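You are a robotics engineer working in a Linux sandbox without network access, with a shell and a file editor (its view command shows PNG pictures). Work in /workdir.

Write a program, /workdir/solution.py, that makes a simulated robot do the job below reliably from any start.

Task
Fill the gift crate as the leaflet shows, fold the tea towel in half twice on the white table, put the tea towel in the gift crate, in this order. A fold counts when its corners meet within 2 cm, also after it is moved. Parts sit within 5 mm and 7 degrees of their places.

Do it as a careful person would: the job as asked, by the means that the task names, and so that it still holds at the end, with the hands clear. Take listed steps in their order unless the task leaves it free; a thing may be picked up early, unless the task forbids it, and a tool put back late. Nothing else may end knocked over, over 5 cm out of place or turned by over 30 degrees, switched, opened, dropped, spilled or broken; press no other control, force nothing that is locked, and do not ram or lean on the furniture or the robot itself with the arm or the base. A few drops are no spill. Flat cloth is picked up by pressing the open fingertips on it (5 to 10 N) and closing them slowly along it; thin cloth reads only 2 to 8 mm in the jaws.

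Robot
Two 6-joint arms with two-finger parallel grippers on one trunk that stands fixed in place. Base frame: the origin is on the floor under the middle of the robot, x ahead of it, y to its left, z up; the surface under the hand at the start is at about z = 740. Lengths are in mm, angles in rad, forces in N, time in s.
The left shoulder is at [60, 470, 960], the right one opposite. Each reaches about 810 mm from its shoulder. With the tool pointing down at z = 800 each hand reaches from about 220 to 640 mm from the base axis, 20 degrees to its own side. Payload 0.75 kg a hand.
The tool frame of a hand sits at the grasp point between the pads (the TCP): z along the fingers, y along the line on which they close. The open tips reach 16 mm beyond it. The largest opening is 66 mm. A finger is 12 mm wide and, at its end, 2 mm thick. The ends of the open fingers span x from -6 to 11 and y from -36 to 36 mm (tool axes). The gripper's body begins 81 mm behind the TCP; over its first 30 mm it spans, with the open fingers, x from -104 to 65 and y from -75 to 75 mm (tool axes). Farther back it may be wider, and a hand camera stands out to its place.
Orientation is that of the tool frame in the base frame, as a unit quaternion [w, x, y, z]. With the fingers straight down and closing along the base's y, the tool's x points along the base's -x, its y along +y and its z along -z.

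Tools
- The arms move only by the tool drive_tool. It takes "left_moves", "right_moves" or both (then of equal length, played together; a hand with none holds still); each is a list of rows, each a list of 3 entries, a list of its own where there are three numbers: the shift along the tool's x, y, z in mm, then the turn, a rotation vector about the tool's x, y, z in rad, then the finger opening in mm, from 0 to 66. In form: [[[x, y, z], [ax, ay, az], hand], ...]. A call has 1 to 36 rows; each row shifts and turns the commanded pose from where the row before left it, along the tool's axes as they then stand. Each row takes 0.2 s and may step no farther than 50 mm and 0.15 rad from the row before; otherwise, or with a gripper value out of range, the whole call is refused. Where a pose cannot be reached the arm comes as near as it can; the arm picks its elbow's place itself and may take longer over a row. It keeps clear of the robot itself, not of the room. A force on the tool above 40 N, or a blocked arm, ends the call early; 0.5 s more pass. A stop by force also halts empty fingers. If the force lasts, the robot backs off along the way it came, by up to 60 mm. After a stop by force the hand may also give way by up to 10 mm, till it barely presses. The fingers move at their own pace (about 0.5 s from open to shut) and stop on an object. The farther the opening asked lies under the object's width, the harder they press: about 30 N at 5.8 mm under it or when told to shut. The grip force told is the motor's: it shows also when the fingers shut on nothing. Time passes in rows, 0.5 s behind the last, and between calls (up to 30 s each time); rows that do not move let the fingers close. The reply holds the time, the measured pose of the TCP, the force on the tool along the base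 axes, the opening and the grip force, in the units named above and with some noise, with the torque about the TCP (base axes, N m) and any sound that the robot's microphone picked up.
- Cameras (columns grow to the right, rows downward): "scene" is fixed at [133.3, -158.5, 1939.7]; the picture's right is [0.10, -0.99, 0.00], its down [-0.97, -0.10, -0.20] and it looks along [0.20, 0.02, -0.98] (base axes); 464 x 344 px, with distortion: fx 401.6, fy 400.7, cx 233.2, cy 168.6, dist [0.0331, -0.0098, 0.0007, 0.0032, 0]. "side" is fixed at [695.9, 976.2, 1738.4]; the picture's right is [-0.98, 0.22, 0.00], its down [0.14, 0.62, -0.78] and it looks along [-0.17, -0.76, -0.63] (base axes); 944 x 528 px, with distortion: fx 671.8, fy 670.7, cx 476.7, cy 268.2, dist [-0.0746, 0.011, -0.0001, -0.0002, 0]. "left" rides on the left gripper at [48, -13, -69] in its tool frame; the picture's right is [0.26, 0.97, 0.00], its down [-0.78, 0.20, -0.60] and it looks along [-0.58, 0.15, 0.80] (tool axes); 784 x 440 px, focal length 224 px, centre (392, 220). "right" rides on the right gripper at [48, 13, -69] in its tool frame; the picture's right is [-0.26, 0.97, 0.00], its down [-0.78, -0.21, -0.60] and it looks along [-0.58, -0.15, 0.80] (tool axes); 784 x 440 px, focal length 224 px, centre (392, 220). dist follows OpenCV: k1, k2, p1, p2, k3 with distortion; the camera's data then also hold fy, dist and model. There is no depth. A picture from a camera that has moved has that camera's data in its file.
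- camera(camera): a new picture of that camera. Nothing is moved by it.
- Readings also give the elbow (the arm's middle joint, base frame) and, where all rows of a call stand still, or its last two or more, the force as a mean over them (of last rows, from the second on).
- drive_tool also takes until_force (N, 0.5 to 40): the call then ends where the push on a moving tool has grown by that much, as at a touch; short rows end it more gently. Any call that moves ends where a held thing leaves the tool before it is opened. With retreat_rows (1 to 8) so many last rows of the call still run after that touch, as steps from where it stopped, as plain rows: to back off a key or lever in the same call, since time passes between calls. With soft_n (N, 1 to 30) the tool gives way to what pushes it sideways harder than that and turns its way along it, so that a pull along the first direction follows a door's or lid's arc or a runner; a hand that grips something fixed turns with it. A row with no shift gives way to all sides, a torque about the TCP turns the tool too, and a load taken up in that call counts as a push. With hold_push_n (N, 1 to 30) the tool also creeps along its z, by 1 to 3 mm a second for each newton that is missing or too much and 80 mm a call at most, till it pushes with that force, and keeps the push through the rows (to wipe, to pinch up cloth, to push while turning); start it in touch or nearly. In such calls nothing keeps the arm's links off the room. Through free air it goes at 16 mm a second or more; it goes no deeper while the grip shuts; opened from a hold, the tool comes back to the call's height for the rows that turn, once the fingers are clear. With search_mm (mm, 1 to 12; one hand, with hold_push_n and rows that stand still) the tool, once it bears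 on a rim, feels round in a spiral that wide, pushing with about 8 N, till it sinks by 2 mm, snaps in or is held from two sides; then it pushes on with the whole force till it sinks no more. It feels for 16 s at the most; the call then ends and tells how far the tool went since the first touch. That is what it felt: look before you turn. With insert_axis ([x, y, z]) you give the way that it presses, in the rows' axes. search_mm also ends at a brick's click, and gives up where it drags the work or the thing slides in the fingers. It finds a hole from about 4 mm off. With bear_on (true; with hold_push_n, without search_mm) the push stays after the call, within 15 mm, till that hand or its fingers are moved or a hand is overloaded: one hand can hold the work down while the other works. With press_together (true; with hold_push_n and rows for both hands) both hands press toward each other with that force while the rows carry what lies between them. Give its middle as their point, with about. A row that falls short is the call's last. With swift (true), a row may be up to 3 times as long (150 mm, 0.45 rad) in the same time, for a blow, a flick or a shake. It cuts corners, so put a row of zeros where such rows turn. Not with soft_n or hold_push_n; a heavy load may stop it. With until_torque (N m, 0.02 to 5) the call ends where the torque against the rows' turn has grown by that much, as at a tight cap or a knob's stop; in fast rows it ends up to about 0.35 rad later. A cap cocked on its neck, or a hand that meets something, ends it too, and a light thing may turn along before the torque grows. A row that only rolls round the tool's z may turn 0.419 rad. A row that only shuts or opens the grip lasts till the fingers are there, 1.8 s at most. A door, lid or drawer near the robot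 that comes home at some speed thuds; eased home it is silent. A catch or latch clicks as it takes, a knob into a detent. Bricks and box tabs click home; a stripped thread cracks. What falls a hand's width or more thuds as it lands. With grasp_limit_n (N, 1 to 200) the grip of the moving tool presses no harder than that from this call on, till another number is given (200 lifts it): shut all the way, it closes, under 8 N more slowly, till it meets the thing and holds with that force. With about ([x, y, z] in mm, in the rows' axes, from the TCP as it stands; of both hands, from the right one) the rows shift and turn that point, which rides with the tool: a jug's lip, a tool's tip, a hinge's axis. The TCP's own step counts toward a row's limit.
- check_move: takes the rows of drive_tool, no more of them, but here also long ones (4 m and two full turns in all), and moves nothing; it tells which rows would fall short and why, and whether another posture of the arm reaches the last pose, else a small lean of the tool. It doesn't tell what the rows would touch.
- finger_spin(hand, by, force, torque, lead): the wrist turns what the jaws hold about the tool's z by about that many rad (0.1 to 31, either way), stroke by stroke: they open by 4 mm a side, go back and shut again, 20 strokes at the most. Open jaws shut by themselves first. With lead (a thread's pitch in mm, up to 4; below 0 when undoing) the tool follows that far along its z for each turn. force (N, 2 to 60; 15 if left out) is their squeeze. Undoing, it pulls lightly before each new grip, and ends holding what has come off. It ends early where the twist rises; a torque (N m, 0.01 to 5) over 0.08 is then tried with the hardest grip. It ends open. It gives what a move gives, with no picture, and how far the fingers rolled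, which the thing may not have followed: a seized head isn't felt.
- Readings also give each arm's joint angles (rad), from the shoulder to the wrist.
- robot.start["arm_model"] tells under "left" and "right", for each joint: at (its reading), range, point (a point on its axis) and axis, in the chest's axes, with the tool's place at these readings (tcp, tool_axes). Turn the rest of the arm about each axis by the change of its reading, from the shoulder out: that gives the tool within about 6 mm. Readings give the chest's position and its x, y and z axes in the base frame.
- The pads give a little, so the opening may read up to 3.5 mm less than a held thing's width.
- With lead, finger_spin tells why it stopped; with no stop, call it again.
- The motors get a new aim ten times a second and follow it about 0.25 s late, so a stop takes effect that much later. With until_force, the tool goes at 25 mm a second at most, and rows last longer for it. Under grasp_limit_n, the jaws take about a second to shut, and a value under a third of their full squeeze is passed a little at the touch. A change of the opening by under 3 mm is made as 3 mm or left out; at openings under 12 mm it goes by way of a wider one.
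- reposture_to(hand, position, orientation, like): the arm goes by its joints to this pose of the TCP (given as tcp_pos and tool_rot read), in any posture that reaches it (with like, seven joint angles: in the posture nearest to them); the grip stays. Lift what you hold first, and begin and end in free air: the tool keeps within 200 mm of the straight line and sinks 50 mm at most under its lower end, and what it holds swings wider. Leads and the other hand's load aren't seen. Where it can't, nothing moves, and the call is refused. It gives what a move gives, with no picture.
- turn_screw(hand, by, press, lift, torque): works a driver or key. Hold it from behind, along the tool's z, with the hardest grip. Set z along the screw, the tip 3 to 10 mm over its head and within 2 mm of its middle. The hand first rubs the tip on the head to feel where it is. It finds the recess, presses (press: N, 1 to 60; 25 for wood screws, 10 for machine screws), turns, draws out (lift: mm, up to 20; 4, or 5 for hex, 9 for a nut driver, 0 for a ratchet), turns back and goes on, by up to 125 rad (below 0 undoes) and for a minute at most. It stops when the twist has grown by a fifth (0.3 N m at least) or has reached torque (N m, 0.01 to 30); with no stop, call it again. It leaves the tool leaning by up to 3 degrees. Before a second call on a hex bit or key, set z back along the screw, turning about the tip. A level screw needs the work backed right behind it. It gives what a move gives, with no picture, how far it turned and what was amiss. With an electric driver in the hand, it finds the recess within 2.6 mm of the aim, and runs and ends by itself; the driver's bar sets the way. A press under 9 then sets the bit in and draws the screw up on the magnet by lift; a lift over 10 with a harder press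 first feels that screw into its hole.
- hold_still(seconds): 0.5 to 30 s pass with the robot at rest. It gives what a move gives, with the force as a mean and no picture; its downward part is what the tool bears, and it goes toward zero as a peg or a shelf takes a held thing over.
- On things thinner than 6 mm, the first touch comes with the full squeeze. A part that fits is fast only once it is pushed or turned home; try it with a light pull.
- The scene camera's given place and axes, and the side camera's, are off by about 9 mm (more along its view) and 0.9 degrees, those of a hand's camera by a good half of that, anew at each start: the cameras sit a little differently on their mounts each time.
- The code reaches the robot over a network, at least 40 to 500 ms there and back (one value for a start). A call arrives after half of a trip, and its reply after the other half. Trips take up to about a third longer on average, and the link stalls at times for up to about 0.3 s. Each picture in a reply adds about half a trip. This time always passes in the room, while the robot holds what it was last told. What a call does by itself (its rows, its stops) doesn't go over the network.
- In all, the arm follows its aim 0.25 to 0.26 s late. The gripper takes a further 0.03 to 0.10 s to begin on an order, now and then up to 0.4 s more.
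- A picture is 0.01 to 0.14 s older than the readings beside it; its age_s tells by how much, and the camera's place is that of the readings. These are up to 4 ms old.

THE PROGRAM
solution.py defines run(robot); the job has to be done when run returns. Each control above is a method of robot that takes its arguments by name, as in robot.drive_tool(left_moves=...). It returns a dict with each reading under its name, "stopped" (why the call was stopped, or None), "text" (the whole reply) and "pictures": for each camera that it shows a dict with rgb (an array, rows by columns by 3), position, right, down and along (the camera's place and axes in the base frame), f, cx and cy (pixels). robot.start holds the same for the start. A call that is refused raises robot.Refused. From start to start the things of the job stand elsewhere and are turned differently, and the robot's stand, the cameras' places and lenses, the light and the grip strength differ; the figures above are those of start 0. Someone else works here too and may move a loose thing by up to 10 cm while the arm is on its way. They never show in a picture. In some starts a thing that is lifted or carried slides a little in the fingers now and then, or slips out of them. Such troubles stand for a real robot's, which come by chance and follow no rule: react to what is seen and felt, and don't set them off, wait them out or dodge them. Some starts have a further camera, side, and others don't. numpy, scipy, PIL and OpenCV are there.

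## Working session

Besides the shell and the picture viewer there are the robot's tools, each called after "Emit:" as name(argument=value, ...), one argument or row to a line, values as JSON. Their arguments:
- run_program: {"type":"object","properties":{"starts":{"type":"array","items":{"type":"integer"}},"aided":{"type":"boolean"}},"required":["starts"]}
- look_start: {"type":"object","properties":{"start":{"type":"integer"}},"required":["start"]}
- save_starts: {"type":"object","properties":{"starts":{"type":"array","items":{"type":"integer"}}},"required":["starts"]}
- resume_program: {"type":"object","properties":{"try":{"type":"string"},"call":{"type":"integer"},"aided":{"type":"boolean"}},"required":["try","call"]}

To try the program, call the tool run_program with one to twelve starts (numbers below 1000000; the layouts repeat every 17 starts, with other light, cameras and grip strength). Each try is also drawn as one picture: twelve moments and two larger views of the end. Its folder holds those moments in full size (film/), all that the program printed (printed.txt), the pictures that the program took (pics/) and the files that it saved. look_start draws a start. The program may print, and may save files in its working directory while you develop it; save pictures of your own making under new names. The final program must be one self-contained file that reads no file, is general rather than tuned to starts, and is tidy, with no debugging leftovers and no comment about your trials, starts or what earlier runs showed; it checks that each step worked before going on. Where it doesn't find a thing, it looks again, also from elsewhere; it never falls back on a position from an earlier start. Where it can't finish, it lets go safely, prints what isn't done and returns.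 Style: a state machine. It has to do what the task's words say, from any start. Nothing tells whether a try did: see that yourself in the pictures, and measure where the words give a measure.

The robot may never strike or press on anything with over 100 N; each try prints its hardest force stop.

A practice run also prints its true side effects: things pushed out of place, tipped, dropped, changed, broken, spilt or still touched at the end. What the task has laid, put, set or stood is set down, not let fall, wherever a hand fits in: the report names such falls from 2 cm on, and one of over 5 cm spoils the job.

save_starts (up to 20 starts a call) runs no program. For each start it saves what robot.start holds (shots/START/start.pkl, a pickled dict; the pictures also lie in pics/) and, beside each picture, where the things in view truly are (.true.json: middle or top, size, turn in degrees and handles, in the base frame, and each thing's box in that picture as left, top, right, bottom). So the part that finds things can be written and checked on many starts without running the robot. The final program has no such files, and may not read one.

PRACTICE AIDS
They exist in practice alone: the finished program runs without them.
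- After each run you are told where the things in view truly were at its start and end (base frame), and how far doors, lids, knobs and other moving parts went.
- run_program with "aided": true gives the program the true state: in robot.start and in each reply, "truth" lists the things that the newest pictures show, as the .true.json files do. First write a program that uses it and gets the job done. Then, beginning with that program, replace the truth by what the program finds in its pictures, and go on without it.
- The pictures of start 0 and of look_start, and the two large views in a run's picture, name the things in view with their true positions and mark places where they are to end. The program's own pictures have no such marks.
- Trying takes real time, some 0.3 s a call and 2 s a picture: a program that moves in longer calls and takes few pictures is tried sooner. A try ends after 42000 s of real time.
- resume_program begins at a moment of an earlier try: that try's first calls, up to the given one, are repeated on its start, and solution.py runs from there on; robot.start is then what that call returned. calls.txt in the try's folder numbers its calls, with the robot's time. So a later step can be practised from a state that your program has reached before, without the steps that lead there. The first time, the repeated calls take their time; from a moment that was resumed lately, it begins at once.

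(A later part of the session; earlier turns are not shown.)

```bash
cd /workdir; sed -n 268,283p src/i_towel.py; cat src/g_bench.py
```

```text
    def unpinch(self, pinches, dangling=False):
        """Set the cloth down and open the fingers: the inner one holds it, the outer one brushes the pinch flat."""
        goals = {arm: shifted(T, UP) for arm, T in self.aim(pinches).items()}
        approaches = {arm: slanted(T, pinches[arm].away) for arm, T in goals.items() if dangling}
        paths = self.pressing({arm: [(opened(goals[arm], pinch._replace(drop=-1), opening), opening)
                                     for opening in (0, *np.arange(14, pinch.opening + 4, 5))]
                               for arm, pinch in pinches.items()}, 3.0,
                              {arm: T for arm, T in approaches.items() if arm.strain(shifted(T, 20 * UP)) < math.inf})
        self.yaws = {}
        self.play(*paths)
        [self.bench.look(arm) for arm in goals]; dbg('  opened', *[g6(gap(arm.goal, arm.pose)) for arm in goals], *own(), gaps())  # DEV
        self.play(*(Path(arm).by(24 * UP, 8).by(-50 * arm.goal[:3, 2], 25) for arm in goals))
        [self.bench.look(arm) for arm in goals]  # DEV

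    def release(self, *arms):


# --------------------------------------------------------------------------
# The bench: what stands where, and moving and looking among it
# --------------------------------------------------------------------------

WORK_AREA, CELL = ((190, -680), (810, 520)), 3.0
FLOOR = floor_plan(*WORK_AREA, CELL, TABLE)


def near(T, reach):
    return T[:2, 3] - reach, T[:2, 3] + reach


def at_floor(grid, points):
    """The values under points of a grid that is laid out like FLOOR."""
    return sample(grid, (np.asarray(points) - FLOOR[0, 0])[:, 1::-1] / CELL)


def standing(T, z=TABLE):
    return level(at_height(T[:3, 3], z), heading(T[:3, 0]))


def table_edges(view):
    """Where the white table ends toward the robot, and on the left."""
    light = np.nan_to_num(view.read(view.shades.min(-1), FLOOR), nan=-3)
    x, y = FLOOR[:, 0, 0], FLOOR[0, :, 1]
    along_x = np.percentile(light[:, abs(y) < 330], 70, axis=1)
    along_y = np.percentile(light[abs(x - 460) < 150], 70, axis=0)
    rise, fall = (ndimage.gaussian_filter1d(np.exp(profile), 2, order=1) for profile in (along_x, along_y))
    return x[(rise * (x < 340)).argmax()], y[(fall * (y > 250)).argmin()]


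class Bench(Rig):
    def __init__(self, robot):
        super().__init__(robot)
        self.parts = leaflet_parts()
        self.marks = {}  # model: landmark, for the things that stand still
        self.fixtures = {}  # model: pose, for the holder, the leaflet and the block
        self.heap = []  # the room that the crumpled towel takes up, as an obstacle
        self.edges = None  # the table's near x and its left y

    @property
    def crate(self):
        return self.marks[CRATE].pose

    def other(self, arm):
        return self.left if arm is self.right else self.right

    def nearest(self, point):
        return self.left if point[1] > 0 else self.right

    def resting(self, model, T):
        """The pose near T in which a thing stands or lies on the table or the crate's floor; T if it leans on something."""
        middle = model.middle
        ground = TABLE + Crate.FLOOR * (abs(apply(inv(self.crate) @ T, middle)[:2]).max() < Crate.INNER)
        flat = level(at_height(apply(T, middle), ground), heading(T[:3, 2]) + math.pi / 2) @ model.lying
        for still in (standing(T, ground), flat):
            if still[:3, 2] @ T[:3, 2] > 0.98 and norm(apply(still, middle) - apply(T, middle)) < 7:
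                return still
        return T

    def forget(self, part):
        """The part, with its stand, no longer serves as a landmark."""
        self.marks = {model: mark for model, mark in self.marks.items() if part.model not in model.members}

    def load(self, arm):
        return next((part for part in self.parts if part.arm is arm), None)

    def things(self, without=None):
        """The rigid things on the table, each with its pose."""
        found = list(self.fixtures.items())
        parts = [part for part in self.parts if part is not without]
        found += [(part.model, part.pose) for part in parts if part.pose is not None and not part.packed]
        if CRATE in self.marks:
            found += [(CRATE, self.crate)] + [(part.model, self.crate @ part.home) for part in parts if part.packed]
        return found

    def obstacles(self, without=None):
        return [(ROOM, pose(-5 * UP))] + self.things(without)

    def surroundings(self, arm):
        """All that an arm has to pass: the obstacles, the towel, and the other arm with its load."""
        other = self.other(arm)
        found, load = self.obstacles() + [(hand(round(other.width)), other.pose)], self.load(other)
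        found += [(Solid(other.parts()[-2]), pose())] + self.heap
        return found + ([] if load is None else [(load.model, other.pose @ load.in_hand)])

    def free_space(self, things):
        """For each point of FLOOR, how far it is from these things and from the table's edges."""
        free = ((FLOOR[..., 0] > self.edges[0]) & (FLOOR[..., 1] < self.edges[1])).astype(np.uint8)
        for solid, T in things:
            cells = (apply(T, solid.points) - FLOOR[0, 0])[:, 1::-1] / CELL
            cv2.fillConvexPoly(free, cv2.convexHull(cells.round().astype(np.int32)), 0)
        return ndimage.distance_transform_edt(free) * CELL

    def way(self, arm, T, opening=None):
        return route(arm, T, arm.opening if opening is None else opening, self.load(arm), self.surroundings(arm))

    def go(self, arm, T, opening=None):
        self.move(self.way(arm, T, opening))

    def aside(self, arm):
        """The way to a place where the arm covers nothing; with a load it stays over the table."""
        place = (280, 690 * arm.outward, 990) if self.load(arm) is None else (360, 435 * arm.outward - 135, 920)
        return self.way(arm, pose(place, downward(0.3 * arm.outward)))

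    def park(self):
        self.move(*map(self.aside, self.arms))

    def make_way(self, arm, T, reach):
        if norm(arm.pose[:3, 3] - T[:3, 3]) < reach:
            self.move(self.aside(arm))

    def squeeze(self, arm, opening):
        self.move(Path(arm).open(opening).wait(1))

    def withdraw(self, arm, d, step=12.0):
        """Go straight by d, as far as that is in reach."""
        self.move(Path(arm).line(reachable(arm, arm.goal, d), step))

    def peek(self, arm, point, distance, yaw=0.0, lean=0.25):
        self.go(arm, gaze(arm, point, distance, yaw, lean), OPEN)
        return self.look(arm)

    def mark(self, model, view, fit):
        self.marks[model] = self.survey.landmark(fit.pose)
        self.sighted(view, self.marks[model], fit)

    def recognise(self, view, model, shift=4.0, turn=0.015):
        """Look for a standing thing where it was, and learn from it. Tells whether it shows there."""
        pivot = None if view.arm is None else pose(view.arm.pose[:3, 3])
        fit = model.fit(view, self.marks[model].pose, shift, turn, pivot)
        seen = fit.merit > 0.5 and fit.used.mean() > (0.15 if model is CRATE else 0.5)
        dbg('  rec', view.arm and view.arm.side, model.colour, len(model.parts), fit.count, fit.merit, g6(fit.x)) if fit.count else 0  # DEV
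        if seen:
            self.sighted(view, self.marks[model], fit)
        return seen

    def observe(self, view, first=None):
        """Learn from all the standing things in a view, beginning with one that may be far off."""
        if view.arm is not None and view.arm.width > 50:
            self.seat_camera(view)
        if first is None or self.recognise(view, first, 7.0, 0.035):
            for model in [model for model in self.marks if model is not first]:
                self.recognise(view, model)

    def views(self, last=None):
        """Views to look for a thing in, each with its area: where it was last, then from above, then from all around."""
        if last is not None:
            yield self.peek(self.nearest(last[:3, 3]), at_height(last[:3, 3], TABLE), 330), near(last, 150)
        self.park()
        yield self.look(), WORK_AREA
        spots = [vec(x, y, TABLE) for x in (620, 380) for y in (330, 110, -110, -330, -550)]
        for spot in spots if last is None else sorted(spots, key=lambda spot: norm(spot - last[:3, 3])):
            seeker = self.nearest(spot)
            self.move(self.aside(self.other(seeker)))
            yield self.peek(seeker, spot, 380), near(pose(spot), 230)

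    def search(self, find):
        """The first view that shows a thing, and the fit in it."""
        for view, area in self.views():
            fit = find(view, *area)
            dbg('  search', view.arm and view.arm.side, fit and fit.merit, fit and fit.pose[:3, 3])  # DEV
            if fit is not None:
                return view, fit
        raise Trouble("it is nowhere to be seen")

    def acquire(self, arm, model, find, distance):
        """First sight of a landmark by a hand whose camera may still be off by some degrees."""
        place = self.marks[model].pose
        for yaw, lean in ((0, 0.1), (0.5, 0.3), (-0.5, 0.3)):
            view = self.peek(arm, place[:3, 3], distance, yaw, lean)
            rough = find(view, *near(place, 90))
            guesses = [place]
            if rough is not None:
                turn = wrap(heading(rough.pose[:3, 0]) - heading(place[:3, 0]), math.pi / 2)
                guesses.append(level(rough.pose[:3, 3], heading(place[:3, 0]) + turn))
            fit = max((model.fit(view, guess, shift, 0.05, pose(pivot[:3, 3])) for guess in guesses
                       for shift, pivot in ((18, arm.pose), (10, guess))), key=lambda fit: fit.merit)
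            dbg('  acquire', arm.side, rough and rough.merit, fit.count, fit.merit, g6(fit.x))  # DEV
            if fit.merit > 0.45 and fit.used.mean() > 0.4:
                return view, fit
        raise Trouble("the hand's camera does not show it")

    def locate_crate(self):
        """Find the crate and which way it faces, and calibrate the right arm on it."""
        def weigh(view, fit):
            pivot = None if view.arm is None else pose(view.arm.pose[:3, 3])
            first = fit.pose @ QUARTERS[-round(heading((inv(mark.first) @ fit.pose)[:3, 0]) / (math.pi / 2))]
            fits = [CRATE.fit(view, first @ turn, 2, 0.008, pivot) for turn in QUARTERS]
            best = max(fits, key=lambda fit: fit.merit)
            dbg('  crate', fit.count, [round(f.merit, 2) for f in fits], g6(fit.x))  # DEV
            if best.merit > 0.5:
                self.sighted(view, mark, best)
            merits[:] += [fit.merit for fit in fits]
            mark.turn = QUARTERS[merits.argmax()]
        self.marks.pop(CRATE, None)
        view, fit = self.search(find_crate)
        mark, merits = self.survey.landmark(fit.pose), np.zeros(4)
        self.marks[CRATE] = mark
        weigh(view, fit)
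        weigh(*self.acquire(self.right, CRATE, find_crate, 330))
        for distance, yaw, lean in ((280, 0.7, 0.5), (250, 1.6, 0.1), (250, -0.6, -0.1), (220, -1.5, 0.5)):
            view = self.peek(self.right, self.crate[:3, 3], distance, yaw, lean)
            self.seat_camera(view)
            weigh(view, CRATE.fit(view, self.crate, 7, 0.035, pose(self.right.pose[:3, 3])))

    def follow_crate(self):
        """See from above whether the crate has been moved."""
        self.park()
        view, before = self.masked(self.look()), self.crate
        fit = find_crate(view, *near(before, 130))
        if fit is not None:
            turned = min((fit.pose @ turn for turn in QUARTERS), key=lambda T: norm(gap(before, T)[3:]))
            dbg('  follow', g6(gap(before, turned)))  # DEV
            if norm(gap(before, turned) * (1, 1, 0, 0, 0, 150)) > 8:
                self.mark(CRATE, view, CRATE.fit(view, standing(turned), (4, 4, 1), 0.012))

    def place_of(self, part):
        return self.crate @ part.home if part.packed else part.arm.pose @ part.in_hand

    def masked(self, view, without=None, models=()):
        """The view with the things of some models hidden, and the packed or held parts but one, unless behind a utensil."""
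        def distance(part):
            return norm((self.place_of(part)[:3, 3] - view.eye)[:2])
        view, depth = copy.copy(view), distance(without) + 5 if without and without.name in IN_HOLDER else math.inf
        placed = [apply(T, piece) for model, T in self.things() if model in models for piece in model.parts]
        for part in self.parts:
            if part is not without and (part.packed or part.arm is not None) and distance(part) < depth:
                placed += [apply(self.place_of(part), piece) for piece in part.model.parts]
        view.hidden = view.hidden | view.cover(placed, 1 if models else 3)
        return view

    def towel_pixels(self, view):
        """The largest patches of red checks in a view, as a mask."""
        jars = view.cover([apply(T, model.points) for model, T in self.things() if model in JARS.values()], 3)
        red = (view.shades @ vec(1, -1.8, 0.8) > 0.11) & (view.shades[..., 0] > -1.9) & (view.hidden | jars == 0)
        labels, count = ndimage.label(red, np.ones((3, 3)))
        sizes = np.r_[0, np.bincount(labels.ravel())[1:]]
        return (ndimage.binary_fill_holes((sizes > max(150, sizes.max() / 6))[labels]) > view.hidden).astype(np.uint8)

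    def on_towel(self, view, points):
        return sample(255 * self.towel_pixels(view), view.project(points)) > 127

    def towel_points(self, view, area=WORK_AREA, cell=CELL, z=TABLE + 2):
        """The points of a level grid that the towel covers."""
        plan = floor_plan(*area, cell, z)
        return plan[self.on_towel(view, plan)]

    def look_at_crate(self, arm):
        """A view of the crate, in which it lies exactly where it is thought to stand. Follows it if it has slid."""
        view = self.look(arm)
        bare = self.masked(view)
        fit = CRATE.fit(bare, self.crate, (4, 4, 2), 0.012, pose(arm.pose[:3, 3]))
        dbg('  crate', arm.side, fit.count, fit.merit, g6(fit.x))  # DEV
        if fit.count >= 15 and fit.score > 0.38:
            if arm is self.right and (norm(fit.x[:2]) > 2.5 or abs(fit.x[5]) > 0.012):
                self.mark(CRATE, bare, fit)
            else:
                self.sighted(bare, self.marks[CRATE], fit)
            view.T = bare.T if arm is self.right else self.crate @ inv(fit.pose) @ bare.T
        elif fit.count >= 15 and arm is self.right:
            raise Trouble("the crate is not where it was")
        return view

    def check_load(self, part, *views):
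        """Make sure that the hand still holds the part, and measure how: in free air, or in some views of the crate."""
        arm, grip, options = part.arm, part.grip.tool @ PADS, []
        if not part.grip.fits(arm.width):
            raise Trouble("it is not in the fingers")
        masked = [self.masked(view, part) for view in views or [self.look(arm)]]
        for held, trust in [(part.in_hand, 0)] + [(part.carried, 0.04)] * bool(views):
            slip = gap(PADS, held @ grip) * (1, 0, 1, 0, 1, 0)  # it can move only in the plane of the pads
            belief = Belief(arm.pose @ nudged(PADS, slip) @ inv(grip), (2.5, 0.6, 2.5), (0.015, 0.05, 0.015), arm.pose @ PADS)
            merits = []
            for view in masked + masked[:-1]:
                fit = part.model.refit(view, belief, self.crate if views else None)
                dbg('  load', view.arm.side, part.name, arm.width, fit.count, fit.merit, g6(fit.x), 'err', err(part, fit.pose), rel_err(self, part, fit.pose))  # DEV
                merits.append(fit.merit)
                if fit.merit > 0.35 + 0.35 * ramp(norm(fit.x[3:]), 0.06, 0.14):
                    belief = fit
            options.append((1 - np.mean(merits[-2:]) - trust, belief.pose))
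        part.in_hand = inv(arm.pose) @ cheapest(options)[1]
```

```bash
cd /workdir; cat src/h_fill.py
```

```text
# --------------------------------------------------------------------------
# Filling the crate. Each step returns the state that follows it.
# --------------------------------------------------------------------------

State = enum.Enum("State", """
    SURVEY NEXT_PART FIND_PART PICK CARRY HAND_OVER SET_ASIDE PLACE CHECK_PART INSPECT_PART RESCUE_PART
    MAKE_ROOM LIFT_TOWEL TAKE_DIAGONAL TAKE_EDGE SPREAD TAKE_END FIRST_FOLD CHECK_FIRST TURN_TOWEL PEEL_CORNERS
    CLAMP_CORNERS SECOND_FOLD CHECK_SECOND TAKE_FOLDED STOW CHECK_STOWED RESCUE_TOWEL DONE""")
HOPS = [(0, 0), (1, 0), (1, 180), (1, 65), (1, -115), (1, -65), (1, 115), (1.8, 0), (1.8, 180)]  # steps, degrees


class Packer:
    def __init__(self, bench):
        self.bench = bench
        self.left, self.right = bench.arms
        self.part = None

    def survey(self):
        """Find all the things, and calibrate the arms and the scene camera on them."""
        bench = self.bench
        for arm in bench.arms:
            bench.align(arm)
        bench.park()
        above = bench.look()
        finders = {DIVIDER_IN_BLOCK: find_divider, FULL_HOLDER: find_holder}
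        finders.update({jar: functools.partial(find_jar, jar) for jar in JARS.values()})
        for model, find in finders.items():
            fit = find(above, *WORK_AREA)
            bench.mark(model, *((above, fit) if fit else bench.search(find)))
        leaflet = find_leaflet(above, *WORK_AREA)
        if leaflet is not None:
            bench.mark(LEAFLET, above, leaflet)
        self.note_places(above)
        bench.locate_crate()
        bench.move(bench.aside(self.right))
        view, fit = bench.acquire(self.left, DIVIDER_IN_BLOCK, find_divider, 300)
        bench.sighted(view, bench.marks[DIVIDER_IN_BLOCK], fit)
        bench.recognise(view, FULL_HOLDER, 7, 0.03)
        bench.observe(bench.peek(self.left, fit.pose[:3, 3], 260, 0.9, 0.5), DIVIDER_IN_BLOCK)
        for yaw, lean in ((-1.6, 0.3), (-0.9, 0.0)):
            bench.go(self.left, pose((400, 80, 930), downward(yaw, lean)))
            bench.observe(bench.look(self.left), CRATE)
        if leaflet is None:  # the shelf may hide it from above
            with contextlib.suppress(Trouble):
                bench.mark(LEAFLET, *bench.search(find_leaflet))
        self.note_places(above)
        return State.NEXT_PART

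    def note_places(self, above):
        bench = self.bench
        above.T = above.placed(bench.scene.error)
        bench.edges = table_edges(above)
        block, holder = bench.marks[DIVIDER_IN_BLOCK].pose, bench.marks[FULL_HOLDER].pose
        bench.fixtures.update({HOLDER: holder, BLOCK: block})
        if LEAFLET in bench.marks:
            bench.fixtures[LEAFLET] = bench.marks[LEAFLET].pose
        for part in bench.parts:
            if part.model is DIVIDER:
                part.pose = block @ IN_BLOCK
            else:
                part.pose = holder @ IN_HOLDER[part.name] if part.name in IN_HOLDER else bench.marks[part.model].pose
        heap = bench.towel_points(above, cell=7, z=TABLE + 20) - 20 * UP
        bench.heap = [(Solid(np.vstack([heap, (heap + heap.mean(0)) / 2 + 55 * UP])), pose())] if len(heap) else []
        dbg('places', *[err(p, p.pose)[:2] for p in bench.parts], vec(*bench.edges), bench.fixtures.get(LEAFLET, pose())[:2, 3], heap.mean(0))  # DEV

    def find_part(self):
        """Look for a part that is not where it was: in its stand, which may have been moved, or anywhere else."""
        bench, part, tried, found = self.bench, self.part, [], []
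        bench.forget(part)
        for view, lead in ((view, lead) for view, area in bench.views(part.last) for lead in self.leads(part, view, *area)):
            if not any(lead.model is other.model and lead.model.alike(lead.pose, other.pose) for other in tried):
                tried.append(lead)
                found.append(self.confirm(part, view, lead))
                if found[-1][0] < 0.42:
                    break
        doubt, fit = cheapest(found)
        if doubt > 0.6:
            raise Trouble("it is nowhere to be seen")
        if fit.model is DIVIDER_IN_BLOCK:
            bench.fixtures[BLOCK] = standing(fit.pose)
            part.pose = bench.fixtures[BLOCK] @ IN_BLOCK
        elif HOLDER in fit.model.members:
            bench.fixtures[HOLDER] = standing(fit.pose)
            for utensil in bench.parts[bench.parts.index(part):]:
                if utensil is part or utensil.pose is not None and utensil.pose[2, 2] > 0.9:
                    utensil.pose = bench.fixtures[HOLDER] @ IN_HOLDER[utensil.name]
        else:
            part.pose = bench.resting(part.model, fit.pose)
        part.finds.append(part.pose)
        dbg('found', part.name, doubt, err(part, part.pose))  # DEV
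        return State.PICK

    def leads(self, part, view, low, high):
        """The fits within reach of what looks like the part in a view: upright, in a stand or not, and lying."""
        bench, jar = self.bench, part.model in JARS.values()
        view = bench.masked(view, models=[LEAFLET, *JARS.values()] + [CRATE] * (not jar))
        if jar:
            finders = [functools.partial(find_jar, part.model)]
        elif part.model is DIVIDER:
            finders = [find_divider, functools.partial(find_divider, model=DIVIDER)]
        else:
            finders = [functools.partial(find_holder, model=FULL_HOLDER if part.model is SPOON else DIPPER_IN_HOLDER)]
        for find in finders + [functools.partial(find_lying, part.model)]:
            fit = find(view, low, high)
            dbg('  lead', view.arm and view.arm.side, fit.merit, fit.pose[:3, 3].round(), fit.pose[:3, 2]) if fit else 0  # DEV
            if fit is not None and min(norm((fit.pose[:3, 3] - arm.shoulder)[:2]) for arm in bench.arms) < 760:
                yield fit

    def confirm(self, part, view, lead):
        """Follow up a lead with two close looks. Gives the doubt that is left, from 0 to 1, and the fit."""
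        bench, model = self.bench, lead.model
        middle = apply(lead.pose, model.middle)
        arm, rise = bench.nearest(middle), (view.eye - middle) / (view.eye - middle)[2]
        bench.move(bench.aside(bench.other(arm)))
        views = [bench.masked(bench.peek(arm, middle, 230, yaw)) for yaw in (-0.5, 0.5)]
        options = []
        for height in (0, 18, 36) if model is part.model else (0,):  # it may lie on something
            fit = Belief(shifted(lead.pose, height * rise), (7, 7, 4), (0.05, 0.05, 0.08), pose(middle + height * rise))
            for close in views + views[:1]:
                fit = model.refit(close, fit, bench.crate)
            T = fit.pose @ (pose() if model is part.model else IN_HOLDER.get(part.name, IN_BLOCK))
            merits = [part.model.refit(close, Belief(T, 1.5, 0.015), bench.crate).merit for close in views]
            failures = sum(part.model.alike(T, earlier) for earlier in part.finds)
            options.append((1 - np.mean(merits) + 0.08 * failures + height / 400, fit))
            dbg('  confirm', height, vec(*merits), failures, apply(T, part.model.middle), T[:3, 2], err(part, T))  # DEV
        return cheapest(options)

    def get_clear(self, part):
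        """Let go of all but a part that is still properly held, and rise."""
        bench = self.bench
        if part.arm is not None and not part.grip.fits(part.arm.width) and 1.2 < part.arm.width < part.grip.width:
            self.put_away(part)
        if part.arm is not None and not part.grip.fits(part.arm.width):
            part.last, part.arm = part.arm.pose @ part.in_hand, None
        elif part.arm is None and (part.packed or part.pose is not None):
            part.last, part.pose = bench.place_of(part) if part.packed else part.pose, None
        part.packed = part.checked = False
        for arm in sorted(bench.arms, key=lambda arm: arm is part.arm):
            if arm is not part.arm:
                bench.squeeze(arm, max(arm.opening, arm.width + 10))
            if arm.pose[2, 3] < TABLE + 150:
                with contextlib.suppress(Trouble):
                    bench.withdraw(arm, 45 * (UP if arm is part.arm else -arm.goal[:3, 2]))

    def rescue_part(self):
        """After a mishap: see where the crate stands, and go on with the part if it is still held."""
        bench, part = self.bench, self.part
        missed = part.arm is None and part.pose is not None and not part.packed
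        self.get_clear(part)
        bench.follow_crate()
        if part.arm is None:
            at_home = norm(gap(part.last, bench.crate @ part.home)[:2]) < 10 and part.last[2, 2] > 0.9
            return State.INSPECT_PART if at_home and not missed else State.FIND_PART
        bench.check_load(part)
        return State.CARRY

    def ways(self, arm, part, T, placing=False):
        return accesses(arm, part, T, self.bench.obstacles(part), self.bench.heap, placing)

    def placings(self, part):
        return self.ways(self.right, part, self.bench.crate @ part.home, True)

    def best_pick(self, part, T, placings):
        """(cost, arm, grip, turned pose) for the best way to get a part from T into the crate without setting it down."""
        direct = cheapest((pick[0] + placing[0], self.right, *pick[1:]) for pick in self.ways(self.right, part, T)
                          for placing in placings if pick[1] is placing[1])
        if direct[1] is not None or part.model in JARS.values():
            return direct
        cost, pick = handover(part, self.left, self.ways(self.left, part, T), self.right, placings)[:2]
        return direct if pick is None else (cost, self.left, *pick[1:])

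    def sight(self, arm, part, belief, models):
        """What is known of the part's pose after a look with the hand's camera, to which some models are fitted in turn."""
        view, fit = self.bench.look(arm, alone=True), belief
        for model in models:
            fit = model.refit(view, fit)
        dbg('  sight', part.name, fit.count, fit.merit, g6(fit.x), 'err', err(part, fit.pose))  # DEV
        if fit.merit < (0.4 if isinstance(belief, Belief) and part.arm is None else 0.2):
            raise Trouble("it is not where it was")
        return fit

    def close_in(self, arm, part, grip, T, shift, turn):
        """Guide the hand onto a part that is expected at T, and shut it. Gives the part's pose in the hand."""
        bench, holder = self.bench, self.bench.fixtures[HOLDER]
        belief, models = Belief(T, shift, turn, pose(apply(T, part.model.middle))), [part.model]
        if part.name in IN_HOLDER and part.model.alike(T, holder @ IN_HOLDER[part.name]):
            models.insert(0, joined((HOLDER, inv(T) @ holder), (part.model, pose())))  # this shows better how far away it is
        grip.cost += 1  # unless it works, another grip comes first next time
        oblique = side_look(arm, T @ grip.tool, bench.surroundings(arm)) if grip.width < 30 else None
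        if oblique is not None:
            bench.go(arm, oblique, OPEN)
            with contextlib.suppress(Trouble):
                belief = self.sight(arm, part, belief, models)
        bench.go(arm, backed(belief.pose @ grip.tool, 65), OPEN)
        belief = self.sight(arm, part, belief, models)
        bench.move(Path(arm).open(grip.wide).line(backed(belief.pose @ grip.tool, 28), 25))
        bench.settle(arm, tries=1)
        T = self.sight(arm, part, belief, models).pose
        bench.move(Path(arm).line(backed(T @ grip.tool, 24)).line(T @ grip.tool, 12))
        if grip.scrapes:
            bench.move(Path(arm).correct(height=False).by(np.clip(gap(arm.goal, arm.pose)[2], -2, 3) * UP + 0.5 * UP))
        else:
            bench.settle(arm, within=2.0, tries=1)
        bench.squeeze(arm, 0)
        dbg('  closed', arm.width, g6(gap(T @ grip.tool, arm.pose)))  # DEV
        if not grip.fits(arm.width) or arm.width < 0.6 * grip.width:
            raise Trouble("the fingers missed it")
        grip.cost -= 1
        held = inv(arm.pose) @ T
        return shifted(held, -EY * apply(held @ grip.tool, TIP)[1])

    def take(self, part, arm, grip, T):
        bench = self.bench
        dbg('pick', part.name, arm.side, gs(grip))  # DEV
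        bench.make_way(bench.other(arm), T, 450)
        part.in_hand = self.close_in(arm, part, grip, T, vec(7, 7, 2), vec(0.015, 0.015, 0.02))
        part.arm, part.grip, part.pose = arm, grip, None
        bench.forget(part)
        bench.move(Path(arm).by(8 * UP).line(reachable(arm, arm.goal, 48 * UP), 14))
        bench.check_load(part)

    def pick(self):
        part = self.part
        choice = self.best_pick(part, part.pose, self.placings(part))
        if choice[1] is None:
            choice = cheapest((cost, arm, grip, T) for arm in self.bench.arms
                              for cost, grip, T in self.ways(arm, part, part.pose))
        if choice[1] is None:
            raise Trouble("no hand can take it")
        self.take(part, *choice[1:])
        return State.CARRY

    def carry(self):
        """Choose how the part gets from the hand that holds it to its place."""
        part, placings = self.part, self.placings(self.part)
        if part.arm is self.right and any(placing[1] is part.grip for placing in placings):
            return State.PLACE
        if part.arm is self.left and part.model not in JARS.values():
            return State.HAND_OVER
        return State.SET_ASIDE

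    def hand_over(self):
        bench, part, giver, taker = self.bench, self.part, self.left, self.right
        plan = handover(part, giver, [(0, part.grip)], taker, self.placings(part))
        if plan[1] is None:
            return State.SET_ASIDE
        _, _, (_, grip, _), T, turn = plan
        dbg('hand over', gs(grip), plan[0], T[:3, 3], heading(T[:3, 0]), heading(turn[:3, 0]))  # DEV
        bench.make_way(taker, T, 250)
        bench.go(giver, T @ inv(part.in_hand))
        bench.check_load(part)
        held = self.close_in(taker, part, grip, giver.pose @ part.in_hand @ turn, 4.0, 0.025)
        bench.squeeze(giver, part.grip.wide)
        part.arm, part.grip, part.in_hand = taker, grip, held
        bench.move(Path(giver).line(backed(giver.goal, 50), 25))
        return State.PLACE

    def free_places(self, part, wish):
        """Poses in which the held part can be set on the table: standing ones first, and those nearest to a wish."""
        bench = self.bench
        room = bench.free_space(bench.things(part) + bench.heap)
        spots, space = FLOOR[::8, ::8].reshape(-1, 3), room[::8, ::8].ravel()
        cost = np.linalg.norm(spots - wish, axis=1) + 300 * ramp(space, 75, 30) + 1e4 * (space < 26)
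        attitudes = [ROUND[:1]] * (part.model in JARS.values()) + [[turn @ part.model.lying for turn in ROUND[::3]]]
        for attitude in attitudes:
            for spot, turn in itertools.product(spots[np.argsort(cost)[:70]], attitude):
                if at_floor(room, spot + apply(turn, part.model.points)).min() > 5:
                    T = access(part.arm, part, pose(spot) @ turn, part.grip, part.grip.wide, bench.obstacles())[1]
< truncated lines 271-291 >
...      path.open(opening).line(T)
        bench.move(path)

    def set_aside(self):
        """Put the part where it can be taken with a better grip, or by the other hand."""
        bench, part, placings = self.bench, self.part, self.placings(self.part)
        for T in self.free_places(part, vec(420, -20, TABLE)):
            if self.best_pick(part, T, placings)[1] is not None:
                dbg('set aside', T[:3, 3])  # DEV
                self.put_down(part, T)
                return State.PICK
        raise Trouble("there is no room to set it down")

    def put_away(self, part):
        """Set a held part on the nearest free place."""
        for T in itertools.islice(self.free_places(part, at_height(part.arm.pose[:3, 3], TABLE)), 1):
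            self.put_down(part, T)

    def watch(self, part):
        """Measure the held part against the crate; a thin one from the side as well, which shows best how it leans."""
        bench = self.bench
        bench.check_load(part, *map(bench.look_at_crate, bench.arms[part.model in JARS.values():]))

    def vantage(self, point, tool, nearest):
        """A pose from which the left hand's camera sees a point under the right hand at `tool`.

        That is best from the hand's side, past all that stands there, and not along a wall of the crate.
        """
        obstacles = self.bench.obstacles() + [(hand(OPEN), shifted(tool, z * UP)) for z in (0, -50)]
        screens = [(solid, inv(T)) for solid, T in self.bench.things() + [(hand(8), shifted(tool, -20 * UP))]]

        def hidden(spot, eye):
            line = spot + np.arange(10, 220, 6)[:, None] * unit(eye - spot)
            return ramp(min(solid.distance(apply(T, line), 6) for solid, T in screens), 6, 0)

        def cost(T):
            eye = (T @ self.left.seat)[:3, 3]
            sight = at_height(point - eye, 0)
            askew = abs(wrap(heading(sight) - heading(self.bench.crate[:3, 0]), math.pi / 2))
            return (20 * ramp(clearance(hand(OPEN), T, obstacles, 40), 40, 20) + self.left.strain(T) / 2 + norm(sight) / 100
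                    + 3 * abs(unit(sight) @ toward(tool_yaw(tool))) + 2.5 * ramp(askew, 0.3, 0.08)
                    + 2 * sum(hidden(point + z * UP, eye) for z in (-5, 20)))
        return min((gaze(self.left, point, distance, yaw, lean) for distance in range(nearest, 470, 40)
                    for yaw in (0, -0.4, 0.4, -0.8, 0.8) for lean in (0.85, 0.6)), key=cost)

    def thread(self, arm, part, T, end):
        """Start the divider into its slots, first at one `end` and then at the other. Tells whether both are in.

        It leans, so that an edge leads, and is swept across each slot as it comes down.
        """
        def held(along, across, depths, roll):
            span = 2 * DIVIDER.high[0] * end
            R = rot((0, np.subtract(*depths) / span, np.subtract(*across) / span)) @ rot(roll * EX)
            return T @ pose((along * end, np.mean(across), part.entry - np.mean(depths)), R) @ inv(part.in_hand)

        def awkwardness(side):
            tool = held(0, (0, 0), (0, 0), -side * 12 * DEG)
            return arm.strain(tool) + 5 * ramp(clearance(hand(6), tool, [(hand(OPEN), self.left.pose)]), 30, 10)
        side = min((1, -1), key=awkwardness)
        path = Path(arm)
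        for rows, along, across, depths, roll in (
                (4, -2.5, (-4.2, -4), (-5, -22), 12), (4, -2.5, (-4.2, -4), (4.5, -16), 12),
                (11, -2.5, (3.8, -4), (10.5, -14), 12), (5, 4, (2, -4.2), (10, -8), 11),
                (5, 4, (2, -4.2), (10, 5), 11), (11, 4, (1, 4.2), (10, 11.5), 11), (4, 1.5, (0, 0), (12, 12), 0)):
            path.line(held(along, side * vec(*across), depths, -side * roll * DEG), rows=rows)
        self.bench.move(path)
        self.bench.move(Path(arm).by(min(gap(arm.pose, arm.goal)[2], 0) * UP, 2))
        self.watch(part)
        off = gap(np.eye(4), inv(T) @ arm.pose @ part.in_hand)
        dbg('  thread', end, g6(off), g6(gap(arm.goal, arm.pose)), arm.force, seat_err(part))  # DEV
        return abs(off[4]) < 2.3 * DEG and off[2] + DIVIDER.high[0] * abs(off[4]) < part.entry - 4

    def plant(self, arm, part, home):
        """Start a utensil into its socket. Where its foot meets the rim, lift it off, look again and try next to that place."""
        bench = self.bench
        for steps, angle in HOPS[:1] + HOPS:
            hop = 1.7 * steps * toward(tool_yaw(arm.goal) + angle * DEG)
            self.line_up(arm, part, home, (6, 3), hop)
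            for depth in (9, 14):  # beside the socket, the wall of a bay lets it sink a little way
                bench.move(Path(arm).line(shifted(self.over_seat(part, home, -depth), hop), 2))
                dbg('  plant', steps, angle, g6(gap(self.over_seat(part, home, 0), arm.pose)), arm.force, seat_err(part))  # DEV
                if gap(self.over_seat(part, home, -depth), arm.pose)[2] > 4.5:
                    break
            else:
                self.watch(part)
                dbg('  foot', gap(bench.crate @ home, arm.pose @ part.in_hand)[:3])  # DEV
                if norm(gap(bench.crate @ home, arm.pose @ part.in_hand)[:2]) < 6.5:
                    return
            bench.move(Path(arm).by((depth + 8) * UP, 5))
        raise Trouble("it does not go in")

    def sink(self, arm, part, T):
        """Lower the part to T. Where it meets an edge, lift it off and try next to that place."""
        for steps, angle in HOPS:
            seat = shifted(T, 2.7 * steps * toward(tool_yaw(arm.goal) + angle * DEG)) @ inv(part.in_hand)
            height, stalls = gap(seat, arm.pose)[2], 0
            if steps:
                self.bench.move(Path(arm).line(shifted(arm.goal, (arm.pose - arm.goal)[2, 3] * UP + 4 * UP), 4)
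                                .line(shifted(seat, (height + 4) * UP), 3))
                self.bench.settle(arm, within=0.8, tries=1)
            while height > 1.0 and stalls < 2:
                press = 5 if height > part.entry - 7 else 14
                path = Path(arm).correct(0 if stalls else 0.8, height=False)
                self.bench.move(path.line(shifted(seat, max(height - press, -2.5) * UP), press / 3))
                before, height = height, gap(seat, arm.pose)[2]
                dbg('  sink', steps, angle, g6(gap(seat, arm.pose)), arm.force)  # DEV
                stalls = stalls + 1 if height > before - 2 else 0
            if height < 8:
                return
        raise Trouble("it does not go in")

    def centre(self, arm, part, home):
        """Nudge a jar that stands in its bay to the middle of it."""
        bench = self.bench
        for _ in range(2):
            self.watch(part)
            off = at_height(gap(arm.pose @ part.in_hand, bench.crate @ home)[:3], 0)
            dbg('  centre', off, seat_err(part))  # DEV
            if norm(off) < 1.8:
                return
            bench.move(Path(arm).by(5 * UP, 3).by(off, 2).wait(1).by(-5 * UP, 2.5))

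    def over_seat(self, part, home, height):
        """The hand's pose when the held part is at some height over the entry to its `home` in the crate."""
        return shifted(self.bench.crate @ home, (part.entry + height) * UP) @ inv(part.in_hand)

    def line_up(self, arm, part, home, heights, aside=0 * UP):
        """Come down over the part's place by some heights, with a look before each."""
        for height in heights:
            self.watch(part)
            self.bench.move(Path(arm).line(shifted(self.over_seat(part, home, height), aside), 10))
            self.bench.settle(arm, within=0.75)

    def slot(self, arm, part, home):
        """Start the divider into its slots, trying with either end first."""
        for end in (1, -1, -1, 1):
            self.line_up(arm, part, home, (14, 12))
            if self.thread(arm, part, self.bench.crate @ home, end):
                return
            self.bench.withdraw(arm, 32 * UP, 8)
        raise Trouble("one end has missed its slot")

    def place(self):
        bench, part, arm = self.bench, self.part, self.right
        cost, turned = access(arm, part, bench.crate @ part.home, part.grip, part.grip.ajar, bench.obstacles())
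        if turned is None:
            return State.SET_ASIDE
        home, part.carried = inv(bench.crate) @ turned, part.in_hand
        dbg('place', part.name, cost)  # DEV
        above = self.over_seat(part, home, 25)
        bench.go(arm, above)
        if part.model in JARS.values():
            self.line_up(arm, part, home, (6, 3))
            self.sink(arm, part, bench.crate @ home)
            self.centre(arm, part, home)
        else:
            bench.go(self.left, self.vantage(turned[:3, 3] + 45 * UP, above, 300 if part.model is DIVIDER else 200), OPEN)
            (self.slot if part.model is DIVIDER else self.plant)(arm, part, home)
            self.sink(arm, part, bench.crate @ home)
        part.packed = True
        self.let_go(part, bench.crate @ home, part.grip.ajar)
        return State.CHECK_PART

    def sighting(self, part, views):
        """The doubt, from 0 to 1, and the part's pose, as these views show it in its place, or a utensil beside its socket."""
        bench, options = self.bench, []
        home, views = bench.crate @ part.home, [bench.masked(view, part) for view in views]
        for miss in [0 * UP] + [13 * toward(math.pi * (k + 0.5) / 3) for k in range(6)] * (part.name in IN_HOLDER):
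            T = home @ pose(miss, rot(np.cross(miss, UP) / 130))
            fit, merits = Belief(T, 2 if miss.any() else (3, 3, 3), part.wobble, T @ pose(part.model.middle)), []
            for view in views:
                fit = part.model.refit(view, fit, bench.crate)
                merits += [fit.merit] * fit.count
                if not miss.any(): dbg('verify', part.name, view.arm.side, fit.count, fit.merit, g6(self.misfit(part, fit.pose)), 'true', seat_err(part))  # DEV
            options.append((1 - sum(merits) / max(len(merits), 22) + 0.09 * miss.any(), fit.pose))
        if len(options) > 1: dbg('  beside', vec(*[o[0] for o in options]))  # DEV
        return cheapest(options)

    def misfit(self, part, T):
        """How the part's middle at T is shifted and turned from its place."""
        middle = pose(part.model.middle)
        return gap(np.eye(4), inv(self.bench.crate @ part.home @ middle) @ T @ middle)

    def seated(self, part, T):
        off = self.misfit(part, T)
        slack = min(3.8 + 0.6 * part.retries, 5) if part.model in JARS.values() else 6
        return norm(off[:2]) < slack and abs(off[2]) < 5 and norm(off[3:5]) < 6 * DEG

    def check_part(self):
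        """See from where the hands are whether the part sits in its place."""
        bench, part = self.bench, self.part
        jar = part.model in JARS.values()
        views = [bench.look_at_crate(arm) for arm in bench.arms[jar:]]
        if not jar:
            bench.move(bench.aside(self.left))
        doubt, T = self.sighting(part, views)
        part.checked = doubt < 0.4 and self.seated(part, T)
        return State.NEXT_PART

    def inspect_part(self):
        """Look at a packed part from above. Unless it sits in its place, it is taken up again."""
        bench, part, arm, views, sightings = self.bench, self.part, self.right, [], []
        part.packed = True
        bench.make_way(self.left, bench.crate @ part.home, 450)
        place = (bench.crate @ part.home)[:3, 3]
        if part.model in JARS.values():
            poses = [overhead(arm, place + y * EY, 235) for y in (50, -50, 0)]
        else:
            poses = [gaze(arm, place, 230 + part.model.high[2], yaw, lean) for yaw, lean in ((-0.7, 0.4), (0.7, 0.4), (0, 0.1))]
        for T in poses:
            bench.go(arm, T, OPEN)
            views.append(bench.look_at_crate(arm))
            if len(views) > 1:
                sightings.append(self.sighting(part, views))
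                part.checked = sightings[-1][0] < 0.52 and self.seated(part, sightings[-1][1])
                if part.checked:
                    return State.NEXT_PART
        part.last = part.pose = bench.resting(part.model, cheapest(sightings)[1])
        part.packed, part.retries = False, part.retries + 1
        dbg('NOT SEATED')  # DEV
        if part.retries > 3:
            raise Trouble("it does not sit in its place")
        return State.PICK

    def wall_grip(self, way):
        """The best grip on a wall, in the crate's frame, to slide the crate by `way`."""
        bench, arm, options = self.bench, self.right, []
        for turn, yaw, lean in itertools.product(QUARTERS, (90, -90), (0, 15, 30)):
            point = apply(turn, (Crate.INNER + 4, 0, 30)) + 20 * abs(turn[0, 0]) * EY
            tool = turn @ Grip(apply(inv(turn), point), yaw, lean, 8).tool
            T, lead = bench.crate @ tool, (bench.crate @ turn)[:3, 0] @ unit(way)
            if clearance(hand(26), T, bench.obstacles()) > 3:
                options.append((arm.strain(T) + arm.strain(shifted(T, way)) - 9 * abs(lead) - lead, tool))
        return cheapest(options)[1]

    def can_slide(self, way):
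        """Whether the crate, slid by `way`, would keep clear of the towel and of the parts that are not in it yet."""
        bench = self.bench
        loose = [(part.model, part.pose) for part in bench.parts if not part.packed]
        if any(T is None for _, T in loose):
            return False
        room = [clearance(CRATE, shifted(bench.crate, share * way), loose + bench.heap) for share in np.linspace(0, 1, 9)]
        return min(room) > min(room[0] - 3, 15)

    def slide_crate(self, place):
        """Take the crate by a wall and slide it to a place. What it holds has to be checked again after that."""
        bench, arm = self.bench, self.right
        for _ in range(4):
            bench.follow_crate()
            way = place - bench.crate[:3, 3]
            dbg('slide', way, heading(bench.crate[:3, 0]) / DEG, LOG.truth.get('gift crate', {}).get('centre'))  # DEV
            if norm(way) < 18:
                return
            tool = self.wall_grip(way)
            if tool is None:
                break
            bench.go(arm, backed(bench.crate @ tool, 70), OPEN)
            bench.look_at_crate(arm)
            bench.move(Path(arm).open(30).line(backed(bench.crate @ tool, 28), 25))
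            bench.settle(arm, tries=1)
            bench.move(Path(arm).line(bench.crate @ tool, 12).open(0).wait(1))
            held = arm.pose
            for part in bench.parts:
                part.checked = False
            try:
                if 3 < arm.width < 12:
                    bench.move(Path(arm).by(way + 4 * unit(way) + 2 * UP, 2).by(-2 * UP, 2))  # slowly, or the jars wander
            finally:
                bench.marks[CRATE] = bench.survey.landmark(shifted(bench.crate, gap(held, arm.pose)[:3]))
                bench.move(Path(arm).open(30).wait(1).by(50 * UP, 15))
        raise Trouble("the crate does not slide")
```

```bash
cd /workdir; cat tmp/c2v.py; cat tmp/c2d.py | head -60; grep -n "INNER\|RIM\|SLOT\|FLOOR" src/e_models.py | head -20; W=200 ./dd.sh 063_ 'iron trouble' | head; W=220 ./dd.sh 063_ 'CHECK1' | awk '{print}' | head -70
```

```text
exec(open('exp/v2.py').read())
P=pickle.load(open('tmp/c2.pkl','rb'))
def mkview(p):
    v=View(p['pic'],p['T']);v.hidden=np.unpackbits(p['hidden'])[:v.hidden.size].reshape(v.hidden.shape)*255;return v
tiles=[]
for p in [p for p in P if p['crate']][int(sys.argv[1]):int(sys.argv[2])]:
    v=mkview(p); T=p['place']; z=14 if p['crate'] else 8; k=1.35
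    a,b=np.meshgrid(np.arange(-105,105,1/k),np.arange(135,-135,-1/k))
    px=v.project(apply(T,np.stack([a,b,0*a+z],-1))).astype(np.float32)
    im=bright(cv2.remap(v.rgb,px,None,cv2.INTER_CUBIC))
    C=apply(inv(T),p['C']+(3,-2,0))
    for c,col in zip(C,((0,0,255),(0,255,255),(0,255,0),(255,255,0))): cv2.circle(im,(int((c[0]+105)*k),int((135-c[1])*k)),3,col,-1)
    cv2.putText(im,'%s:%d m%d'%(p['run'],p['n'],np.linalg.norm(C[:,None]-C[None],axis=-1).max()),(2,12),0,.45,(255,255,0))
    tiles.append(im)
while len(tiles)%5: tiles.append(0*tiles[0])
cv2.imwrite('tmp/a.png',np.vstack([np.hstack(tiles[i:i+5]) for i in range(0,len(tiles),5)])[...,::-1])
exec(open('exp/v2.py').read())
import re
out=[]
for d in sorted(glob.glob('runs/061_*')+glob.glob('runs/063_*')):
    txt=open(d+'/dbg.txt').read(); cps=pickle.load(open(d+'/cp.pkl','rb'))
    ms=list(re.finditer(r'\[(\d+) \S+\] CHECK2',txt))
    if not ms: continue
    V=calviews(d[5:],final=False,only=[int(m[1]) for m in ms])
    for m in ms:
        n=int(m[1]); v=V[n]; cp=cps[max(k for k in cps if k<=n)]; f=cp['folder']
        o=[int(x) for x in re.findall(r'F1 order (\d) (\d) (\d) (\d)',txt[:m.start()])[-1]]
        C=np.array(v.truth['tea towel']['own_corners'])
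        if len(C)<4: continue
        out.append(dict(run=d[5:8]+'_'+d[-3:],n=n,pic=v.picture,T=v.T,hidden=np.packbits(v.hidden>0),place=f['place'],stripes=f['stripes'],C=C[o],crate=v.cam=='right',ref=f['corners'][0][0],cr=cp['crate']))
pickle.dump(out,open('tmp/c2.pkl','wb')); print(len(out))
108:    OUTER, INNER, RIM, FLOOR, SLOT, SOCKET_TOP = 133.0, 125.0, 40.0, 6.0, 68.0, 34.0
113:        o, i = self.OUTER, self.INNER
115:        self.lines(rectangle((-o, -o), (o, o), self.RIM), 22, ANY)
117:        self.lines(rectangle((-i, -i), (i, i), self.RIM), 21, DARKER)
119:        self.boxes = [((-o, -o, 0), (o, -i, self.RIM)), ((-o, i, 0), (o, o, self.RIM)),
120:                      ((-o, -o, 0), (-i, o, self.RIM)), ((i, -o, 0), (o, o, self.RIM))]
124:        for x, y in itertools.product((-i, i - 7), (self.SLOT - 8.5, self.SLOT + 3.5)):
198:    side = [[(t, 129, Crate.RIM), (t, 119, Crate.RIM)] for t in np.linspace(-110, 110, 9)]
401 [388 560s] CHECK1 left 0.08 [-1. 3.] [-0. 4.] left (0,3,2) right (-1,2,2)
401 [391 566s] CHECK1 right 0.07 [ 1. -1.] [ 0. -0.] left (0,3,2) right (-1,2,2)
401 [707 1112s] CHECK1 left 0.08 [-3. 3.] [-4. 2.] left (-4,1,2) right (-8,3,4)
401 [710 1118s] CHECK1 right 0.11 [-11. 4.] [-9. 1.] left (-4,1,2) right (-8,3,4)
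402 [444 588s] CHECK1 left 0.06 [-1. -0.] [-1. 2.] left (0,2,2) right (0,0,3)
402 [447 594s] CHECK1 right 0.07 [2. 3.] [-1. 3.] left (0,2,2) right (0,0,3)
402 [833 1220s] CHECK1 left 0.07 [-2. 5.] [-3. 8.] left (1,2,1) right (0,2,2)
402 [836 1226s] CHECK1 right 0.07 [-2. 1.] [-5. 1.] left (1,2,1) right (0,2,2)
403 [412 570s] CHECK1 left 0.08 [4. 3.] [5. 4.] left (1,2,1) right (0,0,2)
403 [415 576s] CHECK1 right 0.07 [5. 1.] [4. 2.] left (1,2,1) right (0,0,2)
403 [688 1028s] CHECK1 left 0.08 [-2. -3.] [0. 2.] left (-3,-4,3) right (-1,0,2)
403 [691 1034s] CHECK1 right 0.08 [-1. 0.] [-2. 1.] left (-3,-4,3) right (-1,0,2)
404 [425 564s] CHECK1 left 0.08 [3. 3.] [2. 5.] left (1,3,1) right (3,3,2)
404 [428 570s] CHECK1 right 0.08 [2. 1.] [ 0. -2.] left (1,3,1) right (3,3,2)
405 [544 784s] CHECK1 left 0.1 [6. 6.] [8. 9.] left (0,-2,3) right (0,3,1)
405 [547 790s] CHECK1 right 0.08 [-1. 4.] [-2. 4.] left (0,-2,3) right (0,3,1)
405 [947 1472s] CHECK1 left 0.09 [ -4. -12.] [-1. -1.] left (-2,-10,3) right (21,2,4)
405 [950 1478s] CHECK1 right 0.1 [ 2. -1.] [-17. -2.] left (-2,-10,3) right (21,2,4)
406 [479 694s] CHECK1 left 0.08 [-6. 1.] [-6. 1.] left (-11,-2,6) right (15,-5,1)
406 [482 700s] CHECK1 right 0.16 [-6. 6.] [-29. 8.] left (-11,-2,6) right (15,-5,1)
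406 [537 794s] CHECK1 left 0.09 [-10. -6.] [-10. -2.] left (-3,-6,1) right (25,-2,3)
406 [540 800s] CHECK1 right 0.08 [ 2. -1.] [-22. 0.] left (-3,-6,1) right (25,-2,3)
407 [601 807s] CHECK1 left 0.14 [-2. -4.] [-18. -3.] left (7,-1,2) right (-7,6,5)
407 [604 813s] CHECK1 right 0.13 [-9. 3.] [-4. -3.] left (7,-1,2) right (-7,6,5)
407 [716 991s] CHECK1 left 0.28 [-9. 4.] [3. 4.] left (12,2,-6) right (0,2,5)
407 [719 997s] CHECK1 right 0.1 [-1. 3.] [-1. 4.] left (12,2,-6) right (0,2,5)
410 [411 522s] CHECK1 left 0.08 [-5. 0.] [-2. 3.] left (0,1,2) right (-2,3,3)
410 [414 528s] CHECK1 right 0.07 [1. 1.] [0. 2.] left (0,1,2) right (-2,3,3)
411 [446 598s] CHECK1 left 0.08 [-0. 2.] [2. 5.] left (-2,-1,2) right (0,0,2)
411 [449 604s] CHECK1 right 0.07 [1. 1.] [-1. 2.] left (-2,-1,2) right (0,0,2)
411 [730 1097s] CHECK1 left 0.08 [-1. 6.] [-3. 9.] left (3,4,0) right (1,3,5)
411 [733 1103s] CHECK1 right 0.08 [-2. 3.] [-6. 2.] left (3,4,0) right (1,3,5)
414 [487 690s] CHECK1 left 0.16 [ -4. -11.] [2. 2.] left (-9,-11,-1) right (6,3,1)
414 [490 697s] CHECK1 right 0.12 [-5. 5.] [-12. 4.] left (-9,-11,-1) right (6,3,1)
414 [760 1175s] CHECK1 left 0.09 [-1. 4.] [-1. 8.] left (2,4,4) right (-1,3,1)
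414 [763 1181s] CHECK1 right 0.08 [2. 3.] [2. 3.] left (2,4,4) right (-1,3,1)
415 [478 797s] CHECK1 left 0.11 [ -1. -10.] [-13. -4.] left (5,-4,2) right (4,4,2)
415 [481 804s] CHECK1 right 0.13 [-5. 5.] [-10. -1.] left (5,-4,2) right (4,4,2)
```

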